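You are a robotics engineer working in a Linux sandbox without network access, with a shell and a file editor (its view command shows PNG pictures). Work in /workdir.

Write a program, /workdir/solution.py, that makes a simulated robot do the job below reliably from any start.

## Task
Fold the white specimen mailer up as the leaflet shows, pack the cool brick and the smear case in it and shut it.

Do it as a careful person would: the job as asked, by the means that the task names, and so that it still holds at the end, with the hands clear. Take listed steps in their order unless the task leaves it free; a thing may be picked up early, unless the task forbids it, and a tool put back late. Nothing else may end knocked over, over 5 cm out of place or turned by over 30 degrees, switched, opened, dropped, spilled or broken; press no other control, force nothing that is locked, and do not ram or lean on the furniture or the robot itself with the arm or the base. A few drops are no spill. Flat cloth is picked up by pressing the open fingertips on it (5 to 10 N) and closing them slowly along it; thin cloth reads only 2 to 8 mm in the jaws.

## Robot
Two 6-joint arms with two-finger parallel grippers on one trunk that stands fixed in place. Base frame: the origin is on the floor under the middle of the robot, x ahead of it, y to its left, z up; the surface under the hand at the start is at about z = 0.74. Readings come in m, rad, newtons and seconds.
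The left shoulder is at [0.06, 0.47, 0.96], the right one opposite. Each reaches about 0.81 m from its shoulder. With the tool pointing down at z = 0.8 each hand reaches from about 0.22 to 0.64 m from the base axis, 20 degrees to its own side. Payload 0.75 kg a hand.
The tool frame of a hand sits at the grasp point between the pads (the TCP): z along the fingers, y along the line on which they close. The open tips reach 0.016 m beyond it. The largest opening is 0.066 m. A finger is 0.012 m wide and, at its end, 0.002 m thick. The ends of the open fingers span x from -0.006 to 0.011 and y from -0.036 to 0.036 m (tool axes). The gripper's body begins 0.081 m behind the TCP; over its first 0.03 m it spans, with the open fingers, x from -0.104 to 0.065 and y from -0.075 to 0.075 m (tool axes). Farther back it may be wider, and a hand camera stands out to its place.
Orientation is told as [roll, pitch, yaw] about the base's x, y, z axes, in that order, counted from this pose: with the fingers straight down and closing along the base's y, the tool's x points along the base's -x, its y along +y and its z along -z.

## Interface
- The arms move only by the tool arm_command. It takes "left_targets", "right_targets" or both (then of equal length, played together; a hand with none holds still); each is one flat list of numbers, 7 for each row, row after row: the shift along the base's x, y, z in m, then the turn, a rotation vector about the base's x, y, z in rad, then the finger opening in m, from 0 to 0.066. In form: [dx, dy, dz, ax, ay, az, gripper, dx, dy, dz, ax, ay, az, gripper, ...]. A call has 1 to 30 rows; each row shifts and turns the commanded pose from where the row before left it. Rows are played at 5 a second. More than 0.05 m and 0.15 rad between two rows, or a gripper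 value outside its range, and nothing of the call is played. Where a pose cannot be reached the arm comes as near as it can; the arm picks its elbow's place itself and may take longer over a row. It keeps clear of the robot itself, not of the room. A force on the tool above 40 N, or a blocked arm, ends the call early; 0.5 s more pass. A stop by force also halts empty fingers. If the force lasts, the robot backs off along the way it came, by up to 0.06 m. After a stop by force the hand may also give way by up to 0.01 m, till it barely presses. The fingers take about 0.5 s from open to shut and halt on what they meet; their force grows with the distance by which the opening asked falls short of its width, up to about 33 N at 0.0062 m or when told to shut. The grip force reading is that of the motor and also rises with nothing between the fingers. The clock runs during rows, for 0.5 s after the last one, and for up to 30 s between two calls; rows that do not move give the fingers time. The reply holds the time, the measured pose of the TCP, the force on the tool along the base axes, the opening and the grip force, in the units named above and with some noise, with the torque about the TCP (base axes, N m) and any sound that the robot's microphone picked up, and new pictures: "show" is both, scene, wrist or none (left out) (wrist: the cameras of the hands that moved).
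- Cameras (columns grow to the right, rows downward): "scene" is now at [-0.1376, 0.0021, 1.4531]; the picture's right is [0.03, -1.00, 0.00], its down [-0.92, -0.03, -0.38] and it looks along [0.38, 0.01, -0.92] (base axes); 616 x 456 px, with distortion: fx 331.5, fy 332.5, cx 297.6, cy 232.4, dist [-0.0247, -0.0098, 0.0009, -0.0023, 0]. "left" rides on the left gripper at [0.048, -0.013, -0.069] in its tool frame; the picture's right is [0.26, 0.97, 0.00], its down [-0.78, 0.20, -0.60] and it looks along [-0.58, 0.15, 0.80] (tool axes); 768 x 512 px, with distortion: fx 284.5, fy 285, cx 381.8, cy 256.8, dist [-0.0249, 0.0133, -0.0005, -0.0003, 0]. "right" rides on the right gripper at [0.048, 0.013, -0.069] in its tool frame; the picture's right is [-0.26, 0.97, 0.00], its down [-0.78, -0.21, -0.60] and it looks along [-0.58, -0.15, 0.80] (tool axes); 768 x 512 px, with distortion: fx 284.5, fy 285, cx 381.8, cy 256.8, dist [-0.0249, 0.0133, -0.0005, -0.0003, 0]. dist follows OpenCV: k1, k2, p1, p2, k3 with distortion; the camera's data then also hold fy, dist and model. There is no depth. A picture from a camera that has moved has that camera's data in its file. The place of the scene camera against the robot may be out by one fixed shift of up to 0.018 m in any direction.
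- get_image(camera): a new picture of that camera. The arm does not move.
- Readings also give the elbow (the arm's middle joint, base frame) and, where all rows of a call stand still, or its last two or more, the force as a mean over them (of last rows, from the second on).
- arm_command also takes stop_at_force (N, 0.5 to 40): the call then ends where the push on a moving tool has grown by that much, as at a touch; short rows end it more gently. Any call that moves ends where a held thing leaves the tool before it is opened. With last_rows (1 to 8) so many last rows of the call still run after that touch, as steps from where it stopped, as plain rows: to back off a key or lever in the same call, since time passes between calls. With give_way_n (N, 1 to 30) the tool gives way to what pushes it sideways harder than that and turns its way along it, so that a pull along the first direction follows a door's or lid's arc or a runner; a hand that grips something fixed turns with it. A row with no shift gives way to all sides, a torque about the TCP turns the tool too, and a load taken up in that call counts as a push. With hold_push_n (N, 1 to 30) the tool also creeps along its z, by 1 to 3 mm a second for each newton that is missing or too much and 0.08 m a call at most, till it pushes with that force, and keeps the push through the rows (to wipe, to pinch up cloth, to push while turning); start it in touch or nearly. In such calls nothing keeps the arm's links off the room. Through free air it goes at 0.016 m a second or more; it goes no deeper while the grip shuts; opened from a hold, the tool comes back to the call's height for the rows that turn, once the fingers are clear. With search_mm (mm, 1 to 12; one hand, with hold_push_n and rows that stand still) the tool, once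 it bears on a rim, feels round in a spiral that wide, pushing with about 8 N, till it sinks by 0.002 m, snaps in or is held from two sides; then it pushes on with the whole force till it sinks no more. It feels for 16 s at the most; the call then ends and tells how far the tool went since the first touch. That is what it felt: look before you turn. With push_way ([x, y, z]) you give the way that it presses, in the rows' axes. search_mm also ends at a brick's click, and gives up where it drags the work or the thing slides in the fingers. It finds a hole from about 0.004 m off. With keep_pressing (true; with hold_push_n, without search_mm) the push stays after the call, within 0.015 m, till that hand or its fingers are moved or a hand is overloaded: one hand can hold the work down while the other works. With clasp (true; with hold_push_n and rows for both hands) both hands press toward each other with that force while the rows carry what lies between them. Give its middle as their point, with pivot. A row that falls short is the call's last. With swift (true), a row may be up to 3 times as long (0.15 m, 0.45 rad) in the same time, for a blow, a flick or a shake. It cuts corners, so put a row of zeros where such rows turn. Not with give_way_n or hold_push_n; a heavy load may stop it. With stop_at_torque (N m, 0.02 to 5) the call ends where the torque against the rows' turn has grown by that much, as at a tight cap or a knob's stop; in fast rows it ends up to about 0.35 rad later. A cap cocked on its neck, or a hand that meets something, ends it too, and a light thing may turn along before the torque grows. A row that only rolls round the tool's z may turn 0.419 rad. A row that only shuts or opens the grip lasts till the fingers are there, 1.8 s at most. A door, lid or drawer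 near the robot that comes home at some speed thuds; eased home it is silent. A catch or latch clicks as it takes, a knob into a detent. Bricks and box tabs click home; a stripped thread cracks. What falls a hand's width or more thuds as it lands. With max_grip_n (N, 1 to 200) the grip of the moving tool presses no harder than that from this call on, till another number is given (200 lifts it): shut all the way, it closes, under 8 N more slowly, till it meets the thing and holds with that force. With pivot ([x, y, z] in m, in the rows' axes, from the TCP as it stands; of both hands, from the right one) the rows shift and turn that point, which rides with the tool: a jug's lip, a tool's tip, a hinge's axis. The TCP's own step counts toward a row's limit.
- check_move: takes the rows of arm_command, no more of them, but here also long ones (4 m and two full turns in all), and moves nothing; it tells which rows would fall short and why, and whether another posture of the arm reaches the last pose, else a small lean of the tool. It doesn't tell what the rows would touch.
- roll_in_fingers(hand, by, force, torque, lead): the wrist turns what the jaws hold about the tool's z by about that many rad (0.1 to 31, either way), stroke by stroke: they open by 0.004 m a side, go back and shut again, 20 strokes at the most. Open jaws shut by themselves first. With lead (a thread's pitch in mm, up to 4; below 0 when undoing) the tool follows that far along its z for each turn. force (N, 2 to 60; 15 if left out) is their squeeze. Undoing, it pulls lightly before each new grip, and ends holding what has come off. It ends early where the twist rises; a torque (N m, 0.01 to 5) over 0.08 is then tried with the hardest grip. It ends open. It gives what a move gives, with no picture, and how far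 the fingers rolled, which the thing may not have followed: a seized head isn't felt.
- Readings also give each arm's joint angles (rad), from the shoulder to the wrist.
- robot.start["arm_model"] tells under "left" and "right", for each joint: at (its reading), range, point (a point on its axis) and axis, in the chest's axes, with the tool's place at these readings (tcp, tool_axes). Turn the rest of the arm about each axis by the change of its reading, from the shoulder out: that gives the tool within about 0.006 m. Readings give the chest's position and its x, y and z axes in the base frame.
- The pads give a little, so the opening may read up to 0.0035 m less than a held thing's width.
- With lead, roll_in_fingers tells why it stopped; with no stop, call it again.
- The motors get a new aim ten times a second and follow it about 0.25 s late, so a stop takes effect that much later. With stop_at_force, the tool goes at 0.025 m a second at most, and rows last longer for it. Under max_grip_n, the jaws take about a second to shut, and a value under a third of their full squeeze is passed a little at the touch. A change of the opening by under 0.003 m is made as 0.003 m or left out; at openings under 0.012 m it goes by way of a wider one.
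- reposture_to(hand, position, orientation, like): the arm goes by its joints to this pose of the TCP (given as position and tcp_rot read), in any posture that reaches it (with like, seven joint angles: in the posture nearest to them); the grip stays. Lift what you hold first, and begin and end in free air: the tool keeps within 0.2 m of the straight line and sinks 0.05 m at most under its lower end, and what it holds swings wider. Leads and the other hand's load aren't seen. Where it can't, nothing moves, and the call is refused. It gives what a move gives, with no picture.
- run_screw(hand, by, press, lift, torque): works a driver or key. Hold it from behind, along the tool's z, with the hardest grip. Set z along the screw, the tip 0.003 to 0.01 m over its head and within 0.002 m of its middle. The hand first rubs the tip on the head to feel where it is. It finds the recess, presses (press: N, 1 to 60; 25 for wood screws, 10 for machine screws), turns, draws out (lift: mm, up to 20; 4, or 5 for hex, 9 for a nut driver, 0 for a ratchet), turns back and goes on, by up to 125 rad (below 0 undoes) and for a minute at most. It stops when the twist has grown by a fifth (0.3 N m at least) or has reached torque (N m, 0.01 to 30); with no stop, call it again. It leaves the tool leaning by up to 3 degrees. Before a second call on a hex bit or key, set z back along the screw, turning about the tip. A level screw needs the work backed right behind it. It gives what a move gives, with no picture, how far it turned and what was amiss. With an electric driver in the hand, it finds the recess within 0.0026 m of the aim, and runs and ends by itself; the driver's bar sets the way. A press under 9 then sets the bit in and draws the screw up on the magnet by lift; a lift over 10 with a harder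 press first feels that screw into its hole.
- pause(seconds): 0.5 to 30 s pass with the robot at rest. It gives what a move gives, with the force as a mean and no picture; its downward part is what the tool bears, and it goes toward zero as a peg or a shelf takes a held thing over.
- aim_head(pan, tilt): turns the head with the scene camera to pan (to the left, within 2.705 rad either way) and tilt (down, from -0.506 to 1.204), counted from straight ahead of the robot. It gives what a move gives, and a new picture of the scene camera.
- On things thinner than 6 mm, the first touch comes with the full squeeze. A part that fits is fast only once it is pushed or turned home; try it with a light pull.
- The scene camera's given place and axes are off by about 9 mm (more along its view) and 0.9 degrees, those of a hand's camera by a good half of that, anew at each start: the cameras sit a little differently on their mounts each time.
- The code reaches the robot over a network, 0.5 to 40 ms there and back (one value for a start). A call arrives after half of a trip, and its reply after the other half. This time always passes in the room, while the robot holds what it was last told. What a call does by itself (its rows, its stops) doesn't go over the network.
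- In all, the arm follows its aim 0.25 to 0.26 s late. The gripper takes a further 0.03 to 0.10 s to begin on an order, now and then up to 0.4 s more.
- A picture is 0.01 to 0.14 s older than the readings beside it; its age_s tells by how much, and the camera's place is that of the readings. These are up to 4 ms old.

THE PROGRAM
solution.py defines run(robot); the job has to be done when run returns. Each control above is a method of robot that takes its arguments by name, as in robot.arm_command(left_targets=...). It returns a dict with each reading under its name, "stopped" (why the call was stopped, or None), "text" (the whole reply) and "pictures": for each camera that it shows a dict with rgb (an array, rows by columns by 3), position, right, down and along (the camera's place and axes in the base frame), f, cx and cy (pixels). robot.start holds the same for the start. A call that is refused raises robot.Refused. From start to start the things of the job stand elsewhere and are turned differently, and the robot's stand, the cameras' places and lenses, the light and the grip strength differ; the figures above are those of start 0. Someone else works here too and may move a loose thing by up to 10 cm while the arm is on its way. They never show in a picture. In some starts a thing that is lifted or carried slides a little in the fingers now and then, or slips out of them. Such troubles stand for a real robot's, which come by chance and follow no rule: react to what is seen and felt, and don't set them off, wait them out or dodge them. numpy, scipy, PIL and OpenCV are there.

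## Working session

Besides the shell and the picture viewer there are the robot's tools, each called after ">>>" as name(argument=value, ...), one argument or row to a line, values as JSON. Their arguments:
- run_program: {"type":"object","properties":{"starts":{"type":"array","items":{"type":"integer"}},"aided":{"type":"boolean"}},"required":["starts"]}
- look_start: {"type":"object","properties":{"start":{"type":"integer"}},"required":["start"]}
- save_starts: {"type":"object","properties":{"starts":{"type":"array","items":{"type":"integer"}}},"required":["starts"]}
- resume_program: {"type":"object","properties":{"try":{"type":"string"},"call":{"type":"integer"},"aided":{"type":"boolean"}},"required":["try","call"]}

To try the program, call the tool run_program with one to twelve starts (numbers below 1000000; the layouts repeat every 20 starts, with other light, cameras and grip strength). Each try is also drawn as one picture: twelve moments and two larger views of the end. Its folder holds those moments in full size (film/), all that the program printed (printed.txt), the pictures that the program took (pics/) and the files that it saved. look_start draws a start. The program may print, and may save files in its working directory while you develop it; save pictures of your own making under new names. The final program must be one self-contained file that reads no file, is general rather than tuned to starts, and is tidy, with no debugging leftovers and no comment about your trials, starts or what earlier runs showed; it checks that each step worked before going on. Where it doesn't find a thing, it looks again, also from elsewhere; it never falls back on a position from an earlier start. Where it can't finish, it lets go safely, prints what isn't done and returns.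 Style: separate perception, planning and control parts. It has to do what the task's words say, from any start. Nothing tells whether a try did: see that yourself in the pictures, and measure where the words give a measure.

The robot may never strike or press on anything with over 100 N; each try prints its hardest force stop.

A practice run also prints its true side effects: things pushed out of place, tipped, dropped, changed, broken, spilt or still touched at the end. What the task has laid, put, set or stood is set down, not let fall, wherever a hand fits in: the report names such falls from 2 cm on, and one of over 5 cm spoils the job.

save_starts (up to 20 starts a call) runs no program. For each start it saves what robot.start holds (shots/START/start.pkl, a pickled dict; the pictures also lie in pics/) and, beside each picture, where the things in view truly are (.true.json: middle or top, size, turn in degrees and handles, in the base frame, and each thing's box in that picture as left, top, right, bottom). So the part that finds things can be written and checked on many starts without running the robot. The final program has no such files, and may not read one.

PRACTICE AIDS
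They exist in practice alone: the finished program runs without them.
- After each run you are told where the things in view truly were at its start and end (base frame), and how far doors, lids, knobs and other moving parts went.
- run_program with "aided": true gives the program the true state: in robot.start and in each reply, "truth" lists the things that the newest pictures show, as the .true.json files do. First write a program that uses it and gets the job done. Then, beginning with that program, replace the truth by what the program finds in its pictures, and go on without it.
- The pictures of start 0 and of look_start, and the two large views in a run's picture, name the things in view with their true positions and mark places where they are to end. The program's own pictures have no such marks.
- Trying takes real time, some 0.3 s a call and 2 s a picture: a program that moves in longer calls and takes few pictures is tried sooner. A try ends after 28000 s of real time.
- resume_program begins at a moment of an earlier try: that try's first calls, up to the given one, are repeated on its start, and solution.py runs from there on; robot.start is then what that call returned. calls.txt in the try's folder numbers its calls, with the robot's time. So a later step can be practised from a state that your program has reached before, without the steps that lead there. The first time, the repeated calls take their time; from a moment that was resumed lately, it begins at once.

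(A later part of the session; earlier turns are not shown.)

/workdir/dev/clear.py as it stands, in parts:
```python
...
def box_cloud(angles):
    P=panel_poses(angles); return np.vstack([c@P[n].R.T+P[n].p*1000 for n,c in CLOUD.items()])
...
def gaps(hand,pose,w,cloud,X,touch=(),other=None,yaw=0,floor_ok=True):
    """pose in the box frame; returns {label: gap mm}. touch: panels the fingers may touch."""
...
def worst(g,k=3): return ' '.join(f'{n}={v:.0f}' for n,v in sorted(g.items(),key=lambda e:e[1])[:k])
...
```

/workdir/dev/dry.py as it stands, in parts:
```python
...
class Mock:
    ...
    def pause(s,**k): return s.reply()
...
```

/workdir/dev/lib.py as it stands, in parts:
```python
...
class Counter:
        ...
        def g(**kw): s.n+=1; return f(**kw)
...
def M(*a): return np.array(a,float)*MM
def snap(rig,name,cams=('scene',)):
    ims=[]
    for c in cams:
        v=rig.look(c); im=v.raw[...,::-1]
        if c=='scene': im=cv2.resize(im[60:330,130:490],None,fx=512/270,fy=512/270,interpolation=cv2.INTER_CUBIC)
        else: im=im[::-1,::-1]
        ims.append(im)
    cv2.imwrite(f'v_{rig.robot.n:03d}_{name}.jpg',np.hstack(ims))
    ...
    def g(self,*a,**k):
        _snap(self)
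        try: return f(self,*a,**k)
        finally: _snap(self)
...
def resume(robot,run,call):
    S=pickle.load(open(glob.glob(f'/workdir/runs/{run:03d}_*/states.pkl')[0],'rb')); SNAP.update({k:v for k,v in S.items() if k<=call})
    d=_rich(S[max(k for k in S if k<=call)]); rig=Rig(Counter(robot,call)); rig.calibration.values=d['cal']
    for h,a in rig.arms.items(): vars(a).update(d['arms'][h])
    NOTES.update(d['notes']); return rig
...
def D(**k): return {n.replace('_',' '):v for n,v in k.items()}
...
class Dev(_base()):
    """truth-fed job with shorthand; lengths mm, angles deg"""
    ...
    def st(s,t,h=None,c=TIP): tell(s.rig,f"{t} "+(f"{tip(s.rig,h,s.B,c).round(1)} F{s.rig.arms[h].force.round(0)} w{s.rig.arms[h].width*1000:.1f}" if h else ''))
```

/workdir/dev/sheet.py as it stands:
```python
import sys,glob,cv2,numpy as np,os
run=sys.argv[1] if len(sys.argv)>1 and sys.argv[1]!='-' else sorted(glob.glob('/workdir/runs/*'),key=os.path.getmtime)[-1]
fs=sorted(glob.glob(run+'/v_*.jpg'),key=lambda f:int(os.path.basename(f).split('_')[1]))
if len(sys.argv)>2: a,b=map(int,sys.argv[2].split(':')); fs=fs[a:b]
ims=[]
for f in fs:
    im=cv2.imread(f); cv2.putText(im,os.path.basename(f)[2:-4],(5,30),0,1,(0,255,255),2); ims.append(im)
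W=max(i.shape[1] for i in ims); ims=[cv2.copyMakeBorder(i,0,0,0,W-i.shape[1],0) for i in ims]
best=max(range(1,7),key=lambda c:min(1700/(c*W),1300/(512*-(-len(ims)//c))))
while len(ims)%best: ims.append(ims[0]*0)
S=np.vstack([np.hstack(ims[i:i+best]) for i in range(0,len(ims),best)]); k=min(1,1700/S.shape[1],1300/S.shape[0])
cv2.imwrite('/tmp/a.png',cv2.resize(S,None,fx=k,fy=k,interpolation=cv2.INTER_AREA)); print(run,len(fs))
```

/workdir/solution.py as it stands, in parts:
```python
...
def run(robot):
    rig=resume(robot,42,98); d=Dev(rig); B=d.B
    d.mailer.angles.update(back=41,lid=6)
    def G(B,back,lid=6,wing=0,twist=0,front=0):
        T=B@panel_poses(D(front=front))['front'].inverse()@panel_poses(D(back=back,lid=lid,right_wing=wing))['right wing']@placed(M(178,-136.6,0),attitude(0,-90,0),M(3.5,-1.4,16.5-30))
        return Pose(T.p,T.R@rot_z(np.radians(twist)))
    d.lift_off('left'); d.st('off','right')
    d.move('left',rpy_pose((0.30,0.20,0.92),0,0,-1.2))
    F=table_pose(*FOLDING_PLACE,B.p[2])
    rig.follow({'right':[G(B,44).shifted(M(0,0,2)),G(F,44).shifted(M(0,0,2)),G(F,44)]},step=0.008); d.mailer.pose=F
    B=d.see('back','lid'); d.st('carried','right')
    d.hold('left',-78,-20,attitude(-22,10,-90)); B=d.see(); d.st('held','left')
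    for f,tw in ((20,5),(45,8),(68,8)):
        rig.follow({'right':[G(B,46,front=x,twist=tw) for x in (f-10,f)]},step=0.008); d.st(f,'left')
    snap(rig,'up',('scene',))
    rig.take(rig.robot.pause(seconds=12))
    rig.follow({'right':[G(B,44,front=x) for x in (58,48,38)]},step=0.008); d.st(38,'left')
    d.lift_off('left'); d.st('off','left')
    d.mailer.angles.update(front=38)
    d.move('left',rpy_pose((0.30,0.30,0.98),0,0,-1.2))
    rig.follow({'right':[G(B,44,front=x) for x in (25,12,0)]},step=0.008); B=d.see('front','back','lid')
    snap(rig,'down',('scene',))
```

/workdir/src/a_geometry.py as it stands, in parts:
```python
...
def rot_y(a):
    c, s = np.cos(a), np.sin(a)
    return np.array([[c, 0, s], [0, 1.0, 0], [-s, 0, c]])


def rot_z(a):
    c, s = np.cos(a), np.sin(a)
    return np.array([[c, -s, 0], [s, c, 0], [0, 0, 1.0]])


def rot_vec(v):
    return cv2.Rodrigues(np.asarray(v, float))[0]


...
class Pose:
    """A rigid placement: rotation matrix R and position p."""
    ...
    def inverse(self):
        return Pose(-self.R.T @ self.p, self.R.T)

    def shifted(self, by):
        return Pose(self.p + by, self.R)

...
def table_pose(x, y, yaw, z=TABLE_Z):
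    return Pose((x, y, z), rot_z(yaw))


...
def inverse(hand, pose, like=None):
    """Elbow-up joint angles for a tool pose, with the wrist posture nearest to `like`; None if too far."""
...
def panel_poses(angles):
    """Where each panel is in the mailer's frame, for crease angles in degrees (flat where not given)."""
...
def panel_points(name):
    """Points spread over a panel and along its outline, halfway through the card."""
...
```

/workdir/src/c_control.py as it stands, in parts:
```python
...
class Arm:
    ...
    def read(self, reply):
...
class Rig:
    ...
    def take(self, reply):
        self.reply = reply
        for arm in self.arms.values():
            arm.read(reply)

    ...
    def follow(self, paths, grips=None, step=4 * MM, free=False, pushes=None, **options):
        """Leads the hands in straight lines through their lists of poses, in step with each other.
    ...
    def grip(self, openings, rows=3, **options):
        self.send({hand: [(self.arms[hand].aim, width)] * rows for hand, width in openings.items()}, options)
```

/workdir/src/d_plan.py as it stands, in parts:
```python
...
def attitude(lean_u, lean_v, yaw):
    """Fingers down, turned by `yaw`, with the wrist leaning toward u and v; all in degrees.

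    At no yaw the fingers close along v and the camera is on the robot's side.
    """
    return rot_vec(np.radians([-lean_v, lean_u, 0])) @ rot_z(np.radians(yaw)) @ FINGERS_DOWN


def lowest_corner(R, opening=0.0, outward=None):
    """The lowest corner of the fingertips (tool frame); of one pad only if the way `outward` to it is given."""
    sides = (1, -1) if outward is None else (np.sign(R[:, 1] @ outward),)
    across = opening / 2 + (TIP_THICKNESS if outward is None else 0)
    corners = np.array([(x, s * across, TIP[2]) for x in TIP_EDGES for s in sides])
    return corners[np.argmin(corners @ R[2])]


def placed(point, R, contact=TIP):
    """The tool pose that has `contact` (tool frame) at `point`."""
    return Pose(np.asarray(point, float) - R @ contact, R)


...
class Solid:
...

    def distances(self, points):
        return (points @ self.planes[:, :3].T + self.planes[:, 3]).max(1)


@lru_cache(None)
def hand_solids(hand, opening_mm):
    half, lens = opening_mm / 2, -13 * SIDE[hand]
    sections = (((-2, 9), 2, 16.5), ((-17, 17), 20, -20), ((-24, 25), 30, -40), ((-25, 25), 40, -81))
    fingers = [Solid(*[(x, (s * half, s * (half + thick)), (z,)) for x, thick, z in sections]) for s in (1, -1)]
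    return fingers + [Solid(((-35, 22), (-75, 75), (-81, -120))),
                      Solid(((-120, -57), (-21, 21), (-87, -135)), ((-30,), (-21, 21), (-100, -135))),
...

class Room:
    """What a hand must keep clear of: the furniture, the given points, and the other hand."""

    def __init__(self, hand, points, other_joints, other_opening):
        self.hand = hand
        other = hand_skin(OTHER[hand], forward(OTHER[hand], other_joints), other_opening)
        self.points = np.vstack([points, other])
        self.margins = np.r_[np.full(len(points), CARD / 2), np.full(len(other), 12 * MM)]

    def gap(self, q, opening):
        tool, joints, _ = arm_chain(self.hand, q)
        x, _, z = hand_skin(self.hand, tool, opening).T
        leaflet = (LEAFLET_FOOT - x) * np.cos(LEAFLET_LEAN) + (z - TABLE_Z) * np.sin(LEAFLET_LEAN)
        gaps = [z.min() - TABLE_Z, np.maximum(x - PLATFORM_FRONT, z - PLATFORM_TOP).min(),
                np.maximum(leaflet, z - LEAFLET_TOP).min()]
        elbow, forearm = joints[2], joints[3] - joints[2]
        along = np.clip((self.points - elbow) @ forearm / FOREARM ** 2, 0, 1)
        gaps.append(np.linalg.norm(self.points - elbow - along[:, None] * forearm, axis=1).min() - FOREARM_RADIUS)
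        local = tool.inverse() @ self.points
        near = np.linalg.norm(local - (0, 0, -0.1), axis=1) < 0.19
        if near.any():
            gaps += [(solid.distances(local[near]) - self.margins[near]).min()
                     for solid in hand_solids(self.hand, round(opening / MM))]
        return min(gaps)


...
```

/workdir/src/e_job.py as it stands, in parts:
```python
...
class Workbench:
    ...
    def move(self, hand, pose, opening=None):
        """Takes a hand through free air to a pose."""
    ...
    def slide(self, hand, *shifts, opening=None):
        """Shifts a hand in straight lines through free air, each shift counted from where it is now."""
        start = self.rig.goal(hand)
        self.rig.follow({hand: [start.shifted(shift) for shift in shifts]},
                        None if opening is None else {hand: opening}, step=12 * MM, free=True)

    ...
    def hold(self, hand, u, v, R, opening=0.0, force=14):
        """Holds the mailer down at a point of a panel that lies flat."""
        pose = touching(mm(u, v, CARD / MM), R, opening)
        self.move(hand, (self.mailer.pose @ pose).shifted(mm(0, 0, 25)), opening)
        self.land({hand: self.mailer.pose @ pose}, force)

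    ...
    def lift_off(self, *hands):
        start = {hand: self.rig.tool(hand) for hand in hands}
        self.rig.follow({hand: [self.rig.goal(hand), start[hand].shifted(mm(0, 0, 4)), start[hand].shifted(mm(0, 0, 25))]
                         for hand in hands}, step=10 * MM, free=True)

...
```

```bash
cd /workdir; cat > /tmp/t.py <<'EOF'
exec(open('/workdir/dev/lib.py').read())
def G(B,back,lid=6,wing=0,twist=0,front=0,phi=0):
    T=B@panel_poses(D(front=front))['front'].inverse()@panel_poses(D(back=back,lid=lid,right_wing=wing))['right wing']@placed(M(178,-136.6+13,0),rot_z(np.radians(phi))@attitude(0,-90,0),M(3.5,-1.4,16.5-17))
    return Pose(T.p,T.R@rot_z(np.radians(twist)))
for X,Y,yaw,phi in ((0.41,0,0,0),(0.41,0,0,25),(0.41,0,0,-25),(0.38,0,20,0),(0.36,0,35,0),(0.41,0.08,0,0),(0.41,0.08,15,0),(0.41,-0.08,0,0),(0.41,0.15,-10,0)):
    B=table_pose(X,Y,np.radians(yaw)); print(X,Y,yaw,phi)
    print('  ',*[inverse('right',G(B,b,wing=w,twist=0,phi=phi)) for b,w in ((45,0),(100,-10),(152,-35))])
EOF
python3 /tmp/t.py
```

```text
0.41 0 0 0
   [ 0.29  1.1   1.23  1.78  1.36 -1.68] [ 0.35  0.85  1.65  1.69  1.43 -2.78] [0.5  0.63 1.92 1.42 0.98 2.74]
0.41 0 0 25
   [ 0.3   1.14  0.88  1.27  1.42 -1.27] [ 0.41  0.61  1.78  1.48  0.99 -2.58] [0.67 0.46 2.17 2.02 0.54 2.33]
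0.41 0 0 -25
   [ 0.36  1.18  1.37  2.29  1.53 -1.95] [ 0.37  1.12  1.41  1.85  1.83 -2.8 ] [0.45 0.88 1.55 1.19 1.46 2.91]
0.38 0 20 0
   None [ 0.37  1.06  1.17  1.45  1.66 -2.51] [0.46 0.76 1.61 1.07 1.27 2.83]
0.36 0 35 0
   None [ 0.43  1.36  0.51  1.42  1.89 -2.18] [0.48 0.91 1.3  0.9  1.51 2.87]
0.41 0.08 0 0
   [ 0.43  1.19  1.03  1.84  1.23 -1.59] [ 0.5   0.92  1.48  1.79  1.31 -2.7 ] [0.66 0.72 1.72 1.46 0.9  2.9 ]
0.41 0.08 15 0
   None [ 0.48  1.17  0.91  1.55  1.5  -2.36] [0.59 0.87 1.38 1.15 1.18 3.02]
0.41 -0.08 0 0
   [ 0.14  1.06  1.34  1.67  1.48 -1.72] [ 0.17  0.81  1.75  1.54  1.53 -2.83] [0.31 0.57 2.05 1.31 1.07 2.63]
0.41 0.15 -10 0
   [ 0.57  1.11  1.22  2.14  1.05 -1.8 ] [ 0.68  0.89  1.55  2.1   1.11 -2.82] [0.86 0.75 1.63 1.69 0.65 2.96]
```

```bash
cd /workdir; sed -i 's/((20,5),(45,8),(68,8))/((20,5),(45,10),(63,12))/; s/G(B,46,front=x,twist=tw)/G(B,44,front=x,twist=tw)/; s/(58,48,38)/(55,45,35)/' solution.py; python3 dev/dry.py
```

```text
dry ok 13 calls 0.2 s
```

>>> resume_program(
  try="runs/042_start12",
  call=98,
  aided=true,
)

```text
start 12: the program ran to its end; ended at 221 s after 19 calls; force stops 0; side effects: post box right dust is still touched; picture: runs/043_start12/film.png
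truly, at the start (base frame, m): white specimen mailer middle [0.336, 0.004, 0.741], turned -88.0 degrees; cool brick middle [0.305, 0.377, 0.748], turned -115.0 degrees; white specimen mailer inside top [0.34, 0.004, 0.743], turned -88.0 degrees; smear case middle [0.434, -0.285, 0.748], turned 118.0 degrees; white specimen mailer left inner wall middle [0.328, 0.195, 0.741], turned to 0.0 degrees (shut 90.0, open 0.0); white specimen mailer left wall top middle [0.329, 0.164, 0.741], turned to 0.0 degrees (shut 90.0, open 0.0); white specimen mailer left outer wall middle [0.331, 0.131, 0.741], turned to -0.0 degrees (shut 90.0, open 0.0); white specimen mailer left back ear middle [0.415, 0.127, 0.741], turned to 0.0 degrees (shut 90.0, open 0.0); white specimen mailer left front ear middle [0.247, 0.12, 0.741], turned to -0.0 degrees (shut 90.0, open 0.0); white specimen mailer left lid wing middle [0.502, 0.119, 0.741], turned to 0.0 degrees (shut 90.0, open 0.0); white specimen mailer right front ear middle [0.257, -0.119, 0.741], turned to -0.0 degrees (shut 90.0, open 0.0); white specimen mailer back wall middle [0.421, 0.007, 0.741], turned to -0.0 degrees (shut 90.0, open 0.0); white specimen mailer right outer wall middle [0.341, -0.123, 0.741], turned to -0.0 degrees (shut 90.0, open 0.0); white specimen mailer front wall middle [0.251, 0.0, 0.741], turned to 0.0 degrees (shut 90.0, open 0.0); white specimen mailer right wall top middle [0.342, -0.156, 0.741], turned to 0.0 degrees (shut 90.0, open 0.0); white specimen mailer right inner wall middle [0.344, -0.188, 0.741], turned to 0.0 degrees (shut 90.0, open 0.0)
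truly, at the end (base frame, m): white specimen mailer middle [0.397, 0.007, 0.741], turned -88.0 degrees; cool brick middle [0.305, 0.377, 0.748], turned -115.0 degrees; white specimen mailer inside top [0.401, 0.007, 0.743], turned -88.0 degrees; smear case middle [0.363, -0.47, 0.748], turned -180.0 degrees; white specimen mailer right lid wing middle [0.535, -0.096, 0.825], turned to 0.3 degrees (shut 90.0, open 0.0); white specimen mailer right back ear middle [0.477, -0.11, 0.761], turned to 0.0 degrees (shut 90.0, open 0.0); white specimen mailer lid middle [0.53, 0.012, 0.824], turned to 3.8 degrees (shut 90.0, open 0.0); white specimen mailer tuck flap middle [0.582, 0.014, 0.885], turned to -0.0 degrees (shut 90.0, open 0.0); white specimen mailer back wall middle [0.474, 0.01, 0.762], turned to 45.2 degrees (shut 90.0, open 0.0); white specimen mailer right outer wall middle [0.402, -0.12, 0.742], turned to 0.9 degrees (shut 90.0, open 0.0); white specimen mailer right wall top middle [0.403, -0.153, 0.742], turned to 0.1 degrees (shut 90.0, open 0.0); white specimen mailer right inner wall middle [0.404, -0.184, 0.743], turned to -0.0 degrees (shut 90.0, open 0.0); white specimen mailer right front ear middle [0.321, -0.116, 0.756], turned to 0.1 degrees (shut 90.0, open 0.0); white specimen mailer left lid wing middle [0.526, 0.12, 0.825], turned to 0.0 degrees (shut 90.0, open 0.0); white specimen mailer left back ear middle [0.468, 0.13, 0.761], turned to 0.0 degrees (shut 90.0, open 0.0); white specimen mailer front wall middle [0.316, 0.004, 0.757], turned to 31.7 degrees (shut 90.0, open 0.0)
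truly, parts that move: white specimen mailer left inner wall turns from 90 (shut) to 0 (open) degrees: 0 at the start, 0 to 0 on the way, -0 at the end; white specimen mailer left wall top turns from 90 (shut) to 0 (open) degrees: 0 at the start, 0 to 0.1 on the way, 0.1 at the end; white specimen mailer left outer wall turns from 90 (shut) to 0 (open) degrees: -0 at the start, -0 to 1.6 on the way, 0.9 at the end; white specimen mailer left back ear turns from 90 (shut) to 0 (open) degrees: 0 at the start, 0 to 0 on the way, 0 at the end; white specimen mailer left front ear turns from 90 (shut) to 0 (open) degrees: -0 at the start, -0 to -0 on the way, 0 at the end; white specimen mailer left lid wing turns from 90 (shut) to 0 (open) degrees: 0 at the start, 0 to 0 on the way, 0 at the end; white specimen mailer right front ear turns from 90 (shut) to 0 (open) degrees: -0 at the start, -0 to 0.1 on the way, 0.1 at the end; white specimen mailer back wall turns from 90 (shut) to 0 (open) degrees: -0 at the start, -0 to 75.2 on the way, 45.2 at the end
#99 off [ 140.8 -107.7   91. ] F[-2. -1.  4.] w2.0 back=41.7 lid=7.4 RW=1.1 n12 [305, 24, 741] -103.0 
box [401.4   2.1] 1.8 back=42 lid=6
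#102 carried [ 143.6 -112.9   91.4] F[-5. -1.  4.] w2.0 back=42.5 lid=6.1 RW=1.1 n12 [400, 2, 742] -88.0 
box [401.3   2.2] 1.7
#106 held [-77.8 -22.    4.5] F[ 3. -5. 17.] w0.0 back=42.4 lid=6.1 RW=1.0 n12 [400, 2, 741] -88.0 
#107 20 [-78.  -21.7   4.6] F[ 2. -4. 19.] w0.0 back=50.6 front=15.9 LO=1.1 RO=1.2 RW=1.1 n12 [397, 2, 757] -88.0 16
#108 45 [-78.1 -21.7   4.7] F[ 2. -4. 19.] w0.0 back=51.4 front=42.4 LO=1.2 lid=-6.7 RO=1.2 RW=1.4 n13 [385, 2, 780] -88.0 43
#109 63 [-78.3 -21.6   4.7] F[ 1. -3. 19.] w0.0 back=51.9 front=59.5 LO=1.6 lid=-7.9 RO=1.6 RW=2.1 n13 [371, 2, 791] -88.0 60
#112 38 [-78.4 -21.2   4.7] F[ 2. -3. 18.] w0.0 back=48.3 front=31.7 LO=1.6 lid=3.7 RO=1.8 n13 [391, 3, 772] -88.0 32
#113 off [-76.9 -22.2  30.8] F[ 1. -4. -3.] w0.0 back=48.4 front=31.7 lid=3.6 RO=1.3 RW=1.9 n13 [387, 4, 772] -86.0 32
box [397.8   6.8] 2.3 front=32 back=45 lid=4
```

```bash
cd /workdir; cat >> dev/lib.py <<'EOF'
def pad_on(panel,point,edge,R,w,outward):
    c=lowest_corner(R,w,outward); s=np.sign(c[1]); T=placed(panel@point,R,c)
    over=s*(T.inverse()@(panel@edge))[1]-w/2
    return T.shifted(max(over,0)*s*R[:,1])
def leaning(lu,lv,yaw): return rot_y(np.radians(lu))@attitude(0,lv,yaw)
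EOF
cat > solution.py <<'EOF'
exec(open('/workdir/dev/lib.py').read())
def run(robot):
    rig=resume(robot,43,116); d=Dev(rig); B=d.B
    d.mailer.angles.update(back=44,lid=4,front=32)
    rig.grip({'right':0.04}); d.slide('right',B.R@M(0,-45,0),B.R@M(-30,-70,40)); B=d.see('front','back','lid')
    d.hold('left',32,50,attitude(0,25,90),0.036); B=d.see(); d.st('held','left')
    w=0.05
    def P(th,lu,out=0): return (B@pad_on(panel_poses(D(front=th))['front'],M(-101,-45,0),M(-114.7,-45,0),leaning(lu,-20,-90),w,(-1,0,0))).shifted(B.R@M(-out,0,0))
    d.move('right',P(32,-25,8).shifted(M(0,0,25)),w)
    rig.follow({'right':[P(32,-25,8),P(32,-25,2)]},step=0.006,free=True)
    def push(th,F=4): return B.R@np.array([np.sin(np.radians(th)),0,np.cos(np.radians(th))])*F
    for seg in (((36,-25),(50,-25),(65,-22)),((80,-20),(95,-15)),((110,-12),(125,-8),(140,-5),(152,0))):
        rig.follow({'right':[P(*a) for a in seg]},step=0.005,pushes={'right':[push(a[0]) for a in seg]}); d.st(seg[-1],'right')
    snap(rig,'over',('scene','left'))
    rig.take(rig.robot.pause(seconds=12)); d.st('held')
    rig.follow({'right':[P(130,-8),P(110,-12),P(90,-15),P(70,-15)]},step=0.01); d.slide('right',M(0,0,40)); d.lift_off('left'); d.see('front','back','lid')
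    snap(rig,'done',('scene',))
EOF
python3 dev/dry.py; tail -5 runs/043_start12/calls.txt | cut -c1-100
```

```text
113 212.8 s arm_command
114 216.8 s arm_command
115 220.9 s arm_command
116 221.0 s get_image
117 221.0 s get_imageTraceback (most recent call last):
  File "/workdir/dev/dry.py", line 60, in <module>
    t=time.time(); G['run'](m); print('dry ok',m.t,'calls',round(time.time()-t,1),'s')
                   ~~~~~~~~^^^
  File "solution.py", line 9, in run
    d.move('right',P(32,-25,8).shifted(M(0,0,25)),w)
    ~~~~~~^^^^^^^^^^^^^^^^^^^^^^^^^^^^^^^^^^^^^^^^^^
  File "/workdir/src/e_job.py", line 31, in move
    raise Unfinished(f"the {hand} hand cannot reach {np.round(pose.p, 3)}")
dry.Unfinished: the right hand cannot reach [ 0.31 -0.05  0.81]
```

```bash
cd /workdir; sed -i 's/leaning(lu,-20,-90)/leaning(lu,-20,90)/' solution.py; python3 dev/dry.py
```

```text
  ! ['run:9', 'move:33'] right platform 5Traceback (most recent call last):
  File "/workdir/dev/dry.py", line 60, in <module>
    t=time.time(); G['run'](m); print('dry ok',m.t,'calls',round(time.time()-t,1),'s')
                   ~~~~~~~~^^^
  File "solution.py", line 10, in run
    rig.follow({'right':[P(32,-25,8),P(32,-25,2)]},step=0.006,free=True)
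    ~~~~~~~~~~^^^^^^^^^^^^^^^^^^^^^^^^^^^^^^^^^^^^^^^^^^^^^^^^^^^^^^^^^^
  File "/workdir/src/c_control.py", line 186, in follow
    return self.play({hand: self.solve_path(hand, [row[0] for row in rows]) for hand, rows in dense.items()},
                            ~~~~~~~~~~~~~~~^^^^^^^^^^^^^^^^^^^^^^^^^^^^^^^^
  File "/workdir/src/c_control.py", line 112, in solve_path
    raise Unfinished(f"the {hand} hand cannot reach {np.round(pose.p, 3)}")
dry.Unfinished: the right hand cannot reach [ 0.3  -0.04  0.81]
```

```bash
cd /workdir; cat > /tmp/t.py <<'EOF'
exec(open('/workdir/dev/lib.py').read())
B=table_pose(0.40,0,0)
for hand,v,lv,yaw in (('right',-45,-20,90),('right',-45,0,90),('right',-45,-20,-90),('right',-45,0,-70),('right',-45,-20,-60),('right',0,0,90),('right',45,-10,90)):
    print(hand,v,lv,yaw,*[inverse(hand,B@pad_on(panel_poses(D(front=th))['front'],M(-101,v,0),M(-114.7,v,0),leaning(lu,lv,yaw),0.05,(-1,0,0))) for th,lu in ((32,-25),(90,-15),(150,0))])
EOF
python3 /tmp/t.py
```

```text
right -45 -20 90 [ 1.12  0.54  1.9  -0.85  0.28  0.24] [ 0.96  0.55  1.71 -0.01  0.44 -0.66] [ 0.8   0.76  1.4   0.35  0.76 -1.  ]
right -45 0 90 [ 1.19  0.65  1.63 -0.59  0.78  0.03] [ 1.04  0.68  1.44 -0.29  0.91 -0.37] [ 0.88  0.9   1.08  0.    1.16 -0.69]
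right -45 -20 -90 [ 1.11  0.53  1.92 -0.89  0.27 -2.86] [0.95 0.55 1.73 0.   0.43 2.47] [0.79 0.75 1.43 0.36 0.75 2.13]
right -45 0 -70 [ 1.19  0.65  1.63 -0.59  0.78  2.81] [ 1.04  0.68  1.42 -0.28  0.92  2.42] [0.9  0.93 1.02 0.   1.19 2.12]
right -45 -20 -60 [ 1.13  0.54  1.89 -0.83  0.29  2.85] [ 0.97  0.56  1.7  -0.02  0.45  1.99] [0.82 0.75 1.4  0.35 0.76 1.64]
right 0 0 90 [ 1.22  0.76  1.41 -0.54  0.89 -0.02] [ 1.08  0.8   1.19 -0.27  1.04 -0.37] [ 0.93  1.06  0.75  0.    1.33 -0.64]
right 45 -10 90 [ 1.23  0.82  1.3  -0.51  0.76 -0.05] [ 1.09  0.87  1.07 -0.18  0.93 -0.41] [ 0.95  1.18  0.53  0.1   1.29 -0.64]
```

```bash
cd /workdir; sed -i 's/leaning(lu,-20,90)/leaning(lu,-8,90)/; s/M(-101,-45,0),M(-114.7,-45,0)/M(-101,-50,0),M(-114.7,-50,0)/' solution.py; python3 dev/dry.py
```

```text
  ! ['run:9', 'move:33'] right platform 5
  ! ['run:10'] right platform -3
  ! ['run:13'] right platform 4
  ! ['run:13'] right hand -9
  ! ['run:16'] right hand -2
dry ok 13 calls 0.2 s
```

```bash
cd /workdir; sed -i 's/P(32,-25/P(32,-20/g; s/((36,-25),(50,-25),(65,-22)),((80,-20),(95,-15)),((110,-12),(125,-8),(140,-5),(152,0))/((36,-20),(50,-20),(65,-20)),((80,-18),(95,-15)),((110,-12),(125,-10),(140,-8),(152,-8))/; s/w=0.05/w=0.056/; s/hold(.left.,32,50/hold("left",32,62/' solution.py; python3 dev/dry.py
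```

```text
  ! ['run:10'] right platform 6
  ! ['run:13'] right hand 3
dry ok 13 calls 0.2 s
```

>>> resume_program(
  try="runs/043_start12",
  call=116,
  aided=true,
)

```text
start 12: the program ran to its end; ended at 265 s after 20 calls; force stops 0; side effects: none; picture: runs/044_start12/film.png
truly, at the start (base frame, m): white specimen mailer middle [0.336, 0.004, 0.741], turned -88.0 degrees; cool brick middle [0.305, 0.377, 0.748], turned -115.0 degrees; white specimen mailer inside top [0.34, 0.004, 0.743], turned -88.0 degrees; smear case middle [0.434, -0.285, 0.748], turned 118.0 degrees; white specimen mailer left inner wall middle [0.328, 0.195, 0.741], turned to 0.0 degrees (shut 90.0, open 0.0); white specimen mailer left wall top middle [0.329, 0.164, 0.741], turned to 0.0 degrees (shut 90.0, open 0.0); white specimen mailer left outer wall middle [0.331, 0.131, 0.741], turned to -0.0 degrees (shut 90.0, open 0.0); white specimen mailer left back ear middle [0.415, 0.127, 0.741], turned to 0.0 degrees (shut 90.0, open 0.0); white specimen mailer left front ear middle [0.247, 0.12, 0.741], turned to -0.0 degrees (shut 90.0, open 0.0); white specimen mailer left lid wing middle [0.502, 0.119, 0.741], turned to 0.0 degrees (shut 90.0, open 0.0); white specimen mailer right front ear middle [0.257, -0.119, 0.741], turned to -0.0 degrees (shut 90.0, open 0.0); white specimen mailer back wall middle [0.421, 0.007, 0.741], turned to -0.0 degrees (shut 90.0, open 0.0); white specimen mailer right outer wall middle [0.341, -0.123, 0.741], turned to -0.0 degrees (shut 90.0, open 0.0); white specimen mailer front wall middle [0.251, 0.0, 0.741], turned to 0.0 degrees (shut 90.0, open 0.0); white specimen mailer right wall top middle [0.342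, -0.156, 0.741], turned to 0.0 degrees (shut 90.0, open 0.0); white specimen mailer right inner wall middle [0.344, -0.188, 0.741], turned to 0.0 degrees (shut 90.0, open 0.0)
truly, at the end (base frame, m): white specimen mailer middle [0.4, 0.006, 0.742], turned -86.0 degrees; cool brick middle [0.305, 0.377, 0.748], turned -115.0 degrees; white specimen mailer inside top [0.404, 0.006, 0.743], turned -86.0 degrees; smear case middle [0.363, -0.47, 0.748], turned -180.0 degrees; white specimen mailer left back ear middle [0.469, 0.131, 0.758], turned to 0.0 degrees (shut 90.0, open 0.0); white specimen mailer left outer wall middle [0.391, 0.133, 0.742], turned to 0.1 degrees (shut 90.0, open 0.0); white specimen mailer front wall middle [0.342, 0.002, 0.77], turned to 86.7 degrees (shut 90.0, open 0.0); white specimen mailer back wall middle [0.48, 0.012, 0.759], turned to 37.4 degrees (shut 90.0, open 0.0); white specimen mailer left wall top middle [0.388, 0.165, 0.742], turned to 0.1 degrees (shut 90.0, open 0.0); white specimen mailer left front ear middle [0.328, 0.12, 0.769], turned to -11.6 degrees (shut 90.0, open 0.0); white specimen mailer right front ear middle [0.346, -0.118, 0.769], turned to -11.6 degrees (shut 90.0, open 0.0); white specimen mailer left lid wing middle [0.538, 0.125, 0.811], turned to 0.0 degrees (shut 90.0, open 0.0); white specimen mailer left inner wall middle [0.386, 0.197, 0.742], turned to -0.0 degrees (shut 90.0, open 0.0); white specimen mailer lid middle [0.545, 0.017, 0.811], turned to 0.9 degrees (shut 90.0, open 0.0); white specimen mailer right outer wall middle [0.41, -0.121, 0.742], turned to 0.1 degrees (shut 90.0, open 0.0); white specimen mailer right wall top middle [0.412, -0.153, 0.742], turned to 0.1 degrees (shut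 90.0, open 0.0)
truly, parts that move: white specimen mailer left inner wall turns from 90 (shut) to 0 (open) degrees: 0 at the start, 0 to 0 on the way, -0 at the end; white specimen mailer left wall top turns from 90 (shut) to 0 (open) degrees: 0 at the start, 0 to 0.1 on the way, 0.1 at the end; white specimen mailer left outer wall turns from 90 (shut) to 0 (open) degrees: -0 at the start, -0 to 1.6 on the way, 0.1 at the end; white specimen mailer left back ear turns from 90 (shut) to 0 (open) degrees: 0 at the start, 0 to 0 on the way, 0 at the end; white specimen mailer left front ear turns from 90 (shut) to 0 (open) degrees: -0 at the start, -26 to -0 on the way, -11.6 at the end; white specimen mailer left lid wing turns from 90 (shut) to 0 (open) degrees: 0 at the start, 0 to 0 on the way, 0 at the end; white specimen mailer right front ear turns from 90 (shut) to 0 (open) degrees: -0 at the start, -26 to 0.1 on the way, -11.6 at the end; white specimen mailer back wall turns from 90 (shut) to 0 (open) degrees: -0 at the start, -0 to 51.9 on the way, 37.4 at the end
box [397.8   7. ] 2.1 front=32 back=38 lid=1
box [398.1   7. ] 2.1
#123 held [31.6 61.1  5.8] F[ 3. -3. 16.] w35.9 back=38.0 front=31.7 lid=1.0 RW=3.5 n12 [397, 7, 741] -88.0 
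#126 (65, -20) [-47.4 -44.1  53.5] F[-4. -0. -5.] w56.6 back=37.7 front=66.8 n12 [398, 6, 742] -87.0 
#127 (95, -15) [-22.9 -46.3  55.9] F[-7. -5.  2.] w56.6 back=37.5 front=92.0 n12 [400, 6, 741] -86.0 
#128 (152, -8) [ 13.4 -44.6  35.2] F[-8. -9. 14.] w56.6 back=37.5 front=142.3 LFE=-13.5 RFE=-13.5 n12 [400, 6, 741] -86.0 
#131 held  back=37.4 front=145.6 LFE=-26.0 RFE=-26.0 n12 [400, 6, 741] -86.0 
box [401.5   6. ] 4.1 front=87 back=37 lid=1
```

```bash
cd /workdir; cat > solution.py <<'EOF'
exec(open('/workdir/dev/lib.py').read())
def run(robot):
    rig=resume(robot,43,116); d=Dev(rig); B=d.B
    d.mailer.angles.update(back=44,lid=4,front=32)
    def G(B,back,lid=6,wing=0,twist=0,front=0):
        T=B@panel_poses(D(front=front))['front'].inverse()@panel_poses(D(back=back,lid=lid,right_wing=wing))['right wing']@placed(M(178,-136.6,0),attitude(0,-90,0),M(3.5,-1.4,16.5-30))
        return Pose(T.p,T.R@rot_z(np.radians(twist)))
    d.hold('left',0,175,attitude(0,28,90),OPEN); B=d.see(); d.st('held','left')
    for b,w,t in ((70,0,5),(100,0,5),(120,-12,16),(138,-22,30)):
        rig.follow({'right':[G(B,b,wing=w,twist=t)]},step=0.007); d.st(b,'right')
    snap(rig,'over',('scene','left')); d.st('seen')
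    rig.take(rig.robot.pause(seconds=10)); d.st('held')
    rig.follow({'right':[G(B,120,wing=-12,twist=16),G(B,100,twist=5),G(B,84,lid=0)]},step=0.01); d.st(84,'right')
    rig.grip({'right':0.04}); d.slide('right',B.R@M(0,-45,0),B.R@M(-30,-70,40)); B=d.see('front','back','lid')
    d.mailer.angles.update(back=83)
    w=0.056
    def P(th,lu,out=0): return (B@pad_on(panel_poses(D(front=th))['front'],M(-101,40,0),M(-114.7,40,0),leaning(lu,-12,90),w,(-1,0,0))).shifted(B.R@M(-out,0,0))
    d.move('right',P(32,-20,8).shifted(M(0,0,25)),w)
    rig.follow({'right':[P(32,-20,8),P(32,-20,2)]},step=0.006,free=True)
    def push(th,F=4): return B.R@np.array([np.sin(np.radians(th)),0,np.cos(np.radians(th))])*F
    for seg in (((36,-20),(50,-20),(65,-20)),((80,-20),(95,-20)),((110,-22),(125,-25),(145,-28))):
        rig.follow({'right':[P(*a) for a in seg]},step=0.005,pushes={'right':[push(a[0]) for a in seg]}); d.st(seg[-1],'right')
    snap(rig,'over',('scene','left'))
    rig.take(rig.robot.pause(seconds=12)); d.st('held')
    rig.follow({'right':[P(125,-25),P(110,-22),P(90,-20),P(70,-20)]},step=0.01); d.slide('right',M(0,0,40)); d.lift_off('left'); d.see('front','back','lid')
    snap(rig,'done',('scene',))
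EOF
python3 dev/dry.py
```

```text
  ! ['run:19'] right platform 4
dry ok 19 calls 0.3 s
```

>>> resume_program(
  try="runs/043_start12",
  call=116,
  aided=true,
)

```text
start 12: the program ran to its end; ended at 289 s after 29 calls; force stops 0; side effects: none; picture: runs/045_start12/film.png
truly, at the start (base frame, m): white specimen mailer middle [0.336, 0.004, 0.741], turned -88.0 degrees; cool brick middle [0.305, 0.377, 0.748], turned -115.0 degrees; white specimen mailer inside top [0.34, 0.004, 0.743], turned -88.0 degrees; smear case middle [0.434, -0.285, 0.748], turned 118.0 degrees; white specimen mailer left inner wall middle [0.328, 0.195, 0.741], turned to 0.0 degrees (shut 90.0, open 0.0); white specimen mailer left wall top middle [0.329, 0.164, 0.741], turned to 0.0 degrees (shut 90.0, open 0.0); white specimen mailer left outer wall middle [0.331, 0.131, 0.741], turned to -0.0 degrees (shut 90.0, open 0.0); white specimen mailer left back ear middle [0.415, 0.127, 0.741], turned to 0.0 degrees (shut 90.0, open 0.0); white specimen mailer left front ear middle [0.247, 0.12, 0.741], turned to -0.0 degrees (shut 90.0, open 0.0); white specimen mailer left lid wing middle [0.502, 0.119, 0.741], turned to 0.0 degrees (shut 90.0, open 0.0); white specimen mailer right front ear middle [0.257, -0.119, 0.741], turned to -0.0 degrees (shut 90.0, open 0.0); white specimen mailer back wall middle [0.421, 0.007, 0.741], turned to -0.0 degrees (shut 90.0, open 0.0); white specimen mailer right outer wall middle [0.341, -0.123, 0.741], turned to -0.0 degrees (shut 90.0, open 0.0); white specimen mailer front wall middle [0.251, 0.0, 0.741], turned to 0.0 degrees (shut 90.0, open 0.0); white specimen mailer right wall top middle [0.342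, -0.156, 0.741], turned to 0.0 degrees (shut 90.0, open 0.0); white specimen mailer right inner wall middle [0.344, -0.188, 0.741], turned to 0.0 degrees (shut 90.0, open 0.0)
truly, at the end (base frame, m): white specimen mailer middle [0.398, 0.007, 0.742], turned -87.0 degrees; cool brick middle [0.305, 0.377, 0.748], turned -115.0 degrees; white specimen mailer inside top [0.402, 0.007, 0.743], turned -87.0 degrees; smear case middle [0.363, -0.47, 0.748], turned -180.0 degrees; white specimen mailer left inner wall middle [0.389, 0.199, 0.741], turned to 0.3 degrees (shut 90.0, open 0.0); white specimen mailer left wall top middle [0.391, 0.167, 0.742], turned to -0.3 degrees (shut 90.0, open 0.0); white specimen mailer left outer wall middle [0.392, 0.134, 0.742], turned to 0.0 degrees (shut 90.0, open 0.0); white specimen mailer left front ear middle [0.332, 0.124, 0.769], turned to -0.9 degrees (shut 90.0, open 0.0); white specimen mailer front wall middle [0.338, 0.004, 0.77], turned to 82.4 degrees (shut 90.0, open 0.0); white specimen mailer left back ear middle [0.455, 0.13, 0.769], turned to -1.1 degrees (shut 90.0, open 0.0); white specimen mailer left lid wing middle [0.469, 0.119, 0.854], turned to 0.0 degrees (shut 90.0, open 0.0); white specimen mailer lid middle [0.473, 0.01, 0.853], turned to 1.4 degrees (shut 90.0, open 0.0); white specimen mailer back wall middle [0.46, 0.01, 0.77], turned to 79.6 degrees (shut 90.0, open 0.0); white specimen mailer tuck flap middle [0.486, 0.011, 0.932], turned to -0.0 degrees (shut 90.0, open 0.0); white specimen mailer right front ear middle [0.343, -0.115, 0.769], turned to -0.9 degrees (shut 90.0, open 0.0); white specimen mailer right lid wing middle [0.48, -0.098, 0.854], turned to -3.7 degrees (shut 90.0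, open 0.0)
truly, parts that move: white specimen mailer left inner wall turns from 90 (shut) to 0 (open) degrees: 0 at the start, 0 to 0.6 on the way, 0.3 at the end; white specimen mailer left wall top turns from 90 (shut) to 0 (open) degrees: 0 at the start, -0.3 to 0.4 on the way, -0.3 at the end; white specimen mailer left outer wall turns from 90 (shut) to 0 (open) degrees: -0 at the start, -1.2 to 0.9 on the way, 0 at the end; white specimen mailer left back ear turns from 90 (shut) to 0 (open) degrees: 0 at the start, -4.7 to 0 on the way, -1.1 at the end; white specimen mailer left front ear turns from 90 (shut) to 0 (open) degrees: -0 at the start, -5.6 to -0 on the way, -0.9 at the end; white specimen mailer left lid wing turns from 90 (shut) to 0 (open) degrees: 0 at the start, 0 to 0 on the way, 0 at the end; white specimen mailer right front ear turns from 90 (shut) to 0 (open) degrees: -0 at the start, -5.6 to 0.1 on the way, -0.9 at the end; white specimen mailer back wall turns from 90 (shut) to 0 (open) degrees: -0 at the start, -0 to 79.7 on the way, 79.6 at the end
box [398.4   6.9] 2.3
#121 held [ -1.5 175.5   5.6] F[ 2. -4. 15.] w65.5 back=45.2 lid=3.8 n12 [397, 7, 742] -88.0 
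#122 70 [  97.6 -113.5  119.5] F[ 7.  1. -5.] w2.0 lid=3.9 n12 [396, 7, 742] -88.0 
#123 100 [  38.3 -113.7  124.7] F[ 6. -0. -2.] w2.0 lid=8.9 RW=1.1 n12 [396, 7, 742] -88.0 
#124 120 [   5.1 -112.6  115.3] F[ 5. -1.  2.] w2.0 lid=-2.6 RW=-8.7 n12 [396, 7, 741] -88.0 
#125 138 [ -20.  -111.9   98.7] F[ 4. -3.  6.] w3.5 LBE=-1.4 RBE=-1.4 RW=-16.2 n12 [396, 7, 741] -88.0 
#127 seen  LBE=-1.4 RBE=-1.4 RW=-16.2 n12 [396, 7, 741] -88.0 
#128 held  LBE=-4.7 lid=-10.8 RW=-17.1 n12 [396, 7, 741] -88.0 
#129 84 [  73.7 -113.2  125.1] F[-4. -3.  4.] w2.0 LBE=-1.1 lid=2.6 n12 [396, 7, 742] -88.0 
box [397.1   7. ] 2.0 front=32 back=80 lid=4
#135 (65, -20) [-48.6  45.5  55.2] F[-6. -5.  0.] w56.6 back=79.7 front=66.1 LBE=-1.1 LO=-1.2 lid=1.4 n12 [397, 7, 742] -88.0 
#136 (95, -20) [-26.7  45.2  59.3] F[-7. -5.  3.] w56.6 back=79.7 front=92.0 LBE=-1.1 lid=1.4 n12 [398, 7, 742] -87.0 
#137 (145, -28) [ 2.1 44.  46.2] F[-5. -3. 10.] w55.8 back=79.7 front=137.1 LBE=-1.1 LFE=-1.6 lid=1.4 RBE=-1.1 RFE=-1.6 n12 [398, 7, 741] -87.0 
#140 held  back=79.7 front=138.6 LBE=-1.1 LFE=-5.6 lid=1.4 RFE=-5.6 RW=-3.7 n13 [398, 7, 741] -87.0 
box [399.5   7.2] 2.5 front=82 back=80 lid=1
```

```bash
cd /workdir; python3 dev/sheet.py
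```

```text
/workdir/runs/045_start12 3
```

View /tmp/a.png

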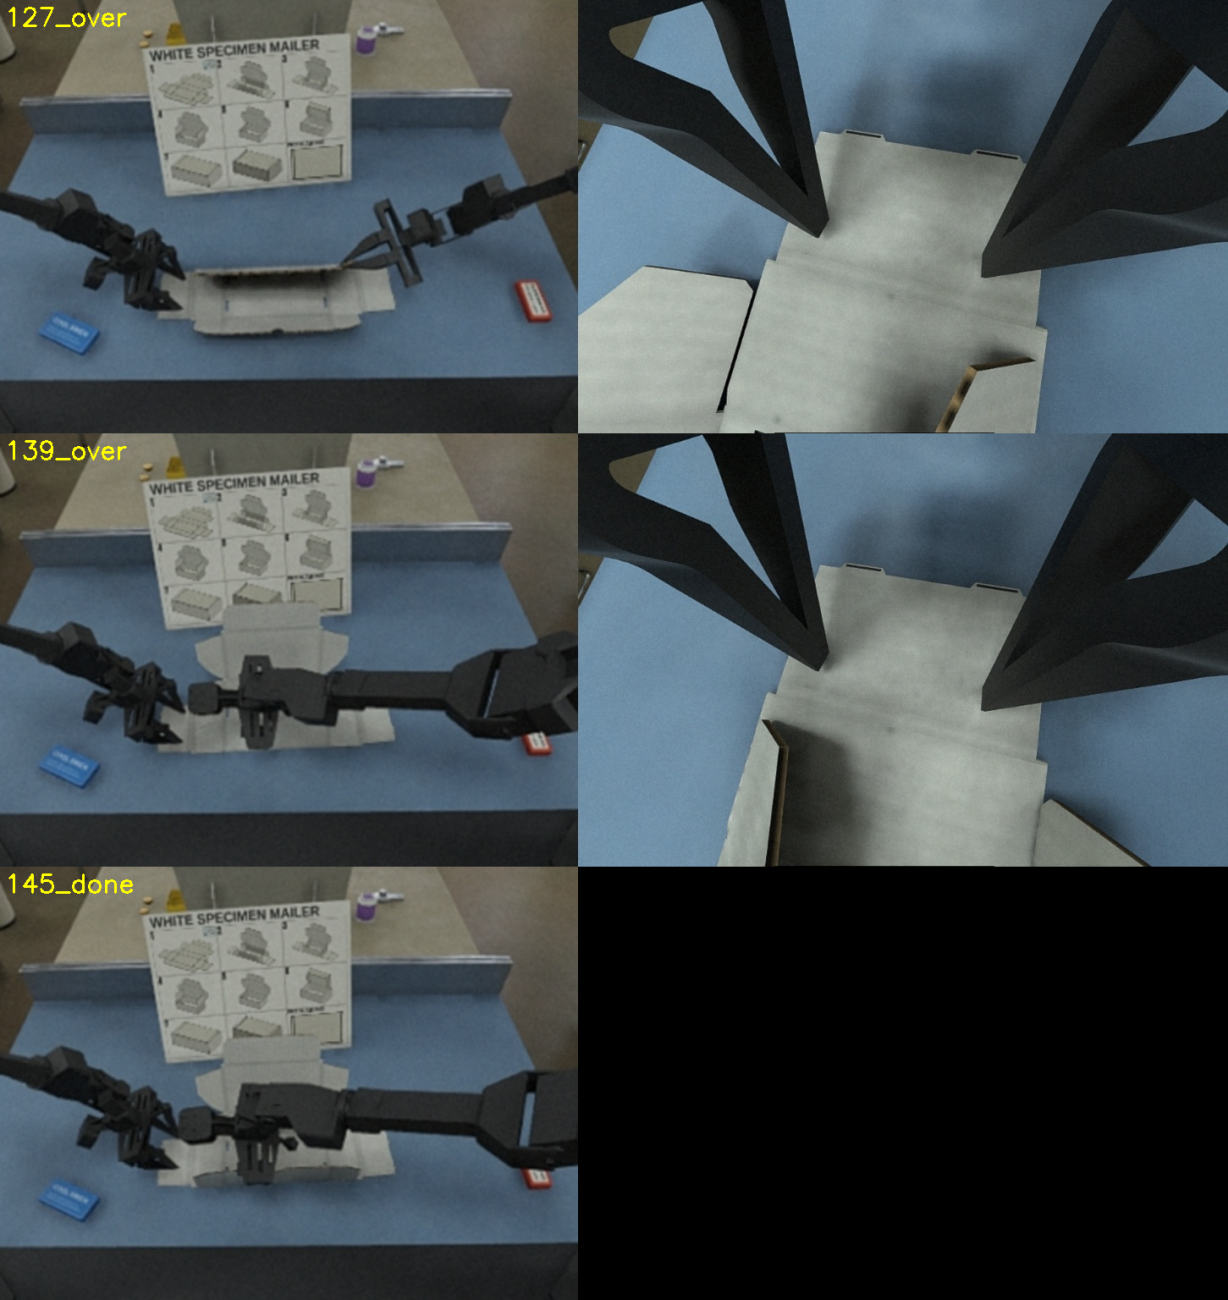

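```bash
cd /workdir; python3 - <<'EOF'
import re
p='src/d_plan.py'; s=open(p).read()
s=s.replace('''    def distances(self, points):
        return (points @ self.planes[:, :3].T + self.planes[:, 3]).max(1)
''','''    def distances(self, points):
        return (points @ self.planes[:, :3].T + self.planes[:, 3]).max(1)

    def last_exit(self, points, way):
        """How far the points must go that way till the last of them has left the solid."""
        rate = self.planes[:, :3] @ way + 1e-9
        crossing = -(points @ self.planes[:, :3].T + self.planes[:, 3]) / rate
        entry, leaving = crossing[:, rate < 0].max(1), crossing[:, rate > 0].min(1)
        return leaving[entry < leaving].max(initial=0.0)
''')
s=s.replace('''class Room:''','''def against(angles, name, spot, R, opening=0.0, face=-1):
    """The tool pose with a fingertip at `spot` (u, v in mm) of a panel's outer face, backed off till it only touches.

    All is in the mailer's frame. An open hand has the panel between its fingers; face=1 means the inner face.
    """
    panel = panel_poses(angles)[name]
    outward, level = face * panel.R[:, 2], (1 + face) * CARD / 2
    sides = (1, -1) if opening == 0 else (int(np.sign(R[:, 1] @ outward)),)
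    tips = np.array([(x, s * (opening / 2 + y), TIP[2]) for x in TIP_EDGES for s in sides for y in (0, TIP_THICKNESS)])
    pose = placed(panel @ np.r_[mm(*spot), level], R, tips.mean(0))
    points = pose.inverse() @ (panel @ (panel_points(name) + (0, 0, level - CARD / 2)))
    fingers = hand_solids("left", round(opening / MM))
    depths = [fingers[(1 - s) // 2].last_exit(points, -R.T @ outward) for s in sides]
    return pose.shifted(max(*depths, ((tips.mean(0) - tips) @ R.T @ outward).max()) * outward)


class Room:''')
s=s.replace('''    return rot_vec(np.radians([-lean_v, lean_u, 0])) @ rot_z(np.radians(yaw)) @ FINGERS_DOWN
''','''    return rot_vec(np.radians([-lean_v, lean_u, 0])) @ rot_z(np.radians(yaw)) @ FINGERS_DOWN
''')
open(p,'w').write(s)
EOF
cat > /tmp/t.py <<'EOF'
exec(open('/workdir/dev/lib.py').read())
import itertools
base=D(front=82,back=83,lid=3)
for ear,spot in (('right back ear',(84,-135)),):
  for phi in (-15,20,55,90,125,157):
    A={**base,ear:phi}; cl=box_cloud(A); res=[]
    for lu,lv,yaw in itertools.product(range(-40,21,10),range(-60,1,10),(60,90,120,150,180)):
        T=against(A,ear,spot,attitude(lu,lv,yaw)); g=gaps('right',T,0,cl,0.40,touch=(ear,))
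        g.pop('joints',0); g['sing']=g.get('sing',0)*2-10
        res.append((min(g.values()),lu,lv,yaw,worst(g,1)))
    res.sort(reverse=True); print(phi); 
    for y in (90,180): print('   ',*[f'{r[1:4]} {r[4]};' for r in res if r[3]==y][:7])
EOF
python3 /tmp/t.py
```

```text
-15
    (10, -50, 90) f-/RO=21; (20, -50, 90) f+/RO=21; (0, -50, 90) lump/RW=19; (20, -40, 90) f+/RW=16; (-10, -50, 90) cam/RI=13; (10, -40, 90) lump/RW=12; (10, -60, 90) cam/table=10;
    (20, -50, 180) f-/RO=21; (10, -50, 180) body/RW=18; (0, -50, 180) body/RW=12; (20, -40, 180) body/RW=12; (-10, -50, 180) body/RW=10; (20, -30, 180) body/RW=10; (0, -60, 180) body/table=9;
20
    (-40, -30, 90) body/RI=19; (0, -50, 90) f+/RO=18; (10, -50, 90) f+/RO=17; (-30, -40, 90) f+/RO=17; (-10, -40, 90) lump/RW=17; (-10, -50, 90) f+/RO=17; (20, -50, 90) f+/RO=16;
    (0, -50, 180) f-/RO=19; (10, -50, 180) f-/RO=18; (20, -50, 180) f-/RO=18; (-10, -50, 180) f-/RO=17; (-30, -40, 180) f-/RO=17; (-20, -50, 180) f-/RO=16; (-20, -40, 180) f-/RO=15;
55
    (-10, -50, 90) f-/RW=18; (-20, -40, 90) f-/RO=18; (-40, -20, 90) body/RFE=18; (-30, -40, 90) cam/RI=18; (-40, -30, 90) f-/RO=18; (0, -50, 90) f-/RW=18; (-10, -40, 90) f-/RW=15;
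    (-10, -30, 180) f-/RO=21; (-20, -50, 180) f-/RO=20; (-10, -50, 180) f-/RO=20; (-40, -10, 180) lump/RFE=19; (-10, -40, 180) f-/RO=19; (-40, -20, 180) f-/RO=19; (-30, -40, 180) f-/RO=19;
90
    (-30, -10, 90) f-/RO=23; (-30, 0, 90) f-/RO=22; (-30, -40, 90) cam/RI=18; (-20, -50, 90) cam/RI=15; (-40, -10, 90) f+/front=14; (0, -60, 90) f-/RW=13; (-40, -20, 90) f+/RFE=12;
    (-30, 0, 180) f+/base=23; (-30, -10, 180) f-/RO=22; (0, -50, 180) cam/RW=21; (-40, -10, 180) f+/front=20; (-10, -50, 180) cam/RW=20; (-40, 0, 180) f+/front=19; (-40, -20, 180) f+/RFE=19;
125
    (-30, 0, 90) body/RW=22; (-30, -10, 90) body/RW=20; (-40, 0, 90) f+/front=14; (-40, -10, 90) f+/front=13; (-40, -20, 90) f+/RFE=9; (-30, -40, 90) body/RFE=9; (-20, 0, 90) body/RW=7;
    (-30, 0, 180) cam/RW=21; (-40, 0, 180) body/front=20; (-30, -10, 180) cam/RW=18; (-40, -10, 180) body/RFE=15; (-30, -40, 180) lump/RFE=13; (-20, 0, 180) cam/lid=10; (0, -60, 180) body/RI=10;
157
    (-30, 0, 90) body/lid=9; (-30, -10, 90) body/RW=8; (-40, 0, 90) body/front=7; (-30, -20, 90) body/RW=6; (-40, -10, 90) body/front=3; (-40, -20, 90) body/front=-2; (-20, -60, 90) body/RW=-4;
    (-40, 0, 180) f+/back=12; (-30, 0, 180) cam/lid=10; (-30, -10, 180) cam/RW=9; (-40, -10, 180) lump/front=9; (-30, -20, 180) sing=7; (-10, -60, 180) body/RI=6; (-40, -20, 180) lump/RFE=4;
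```

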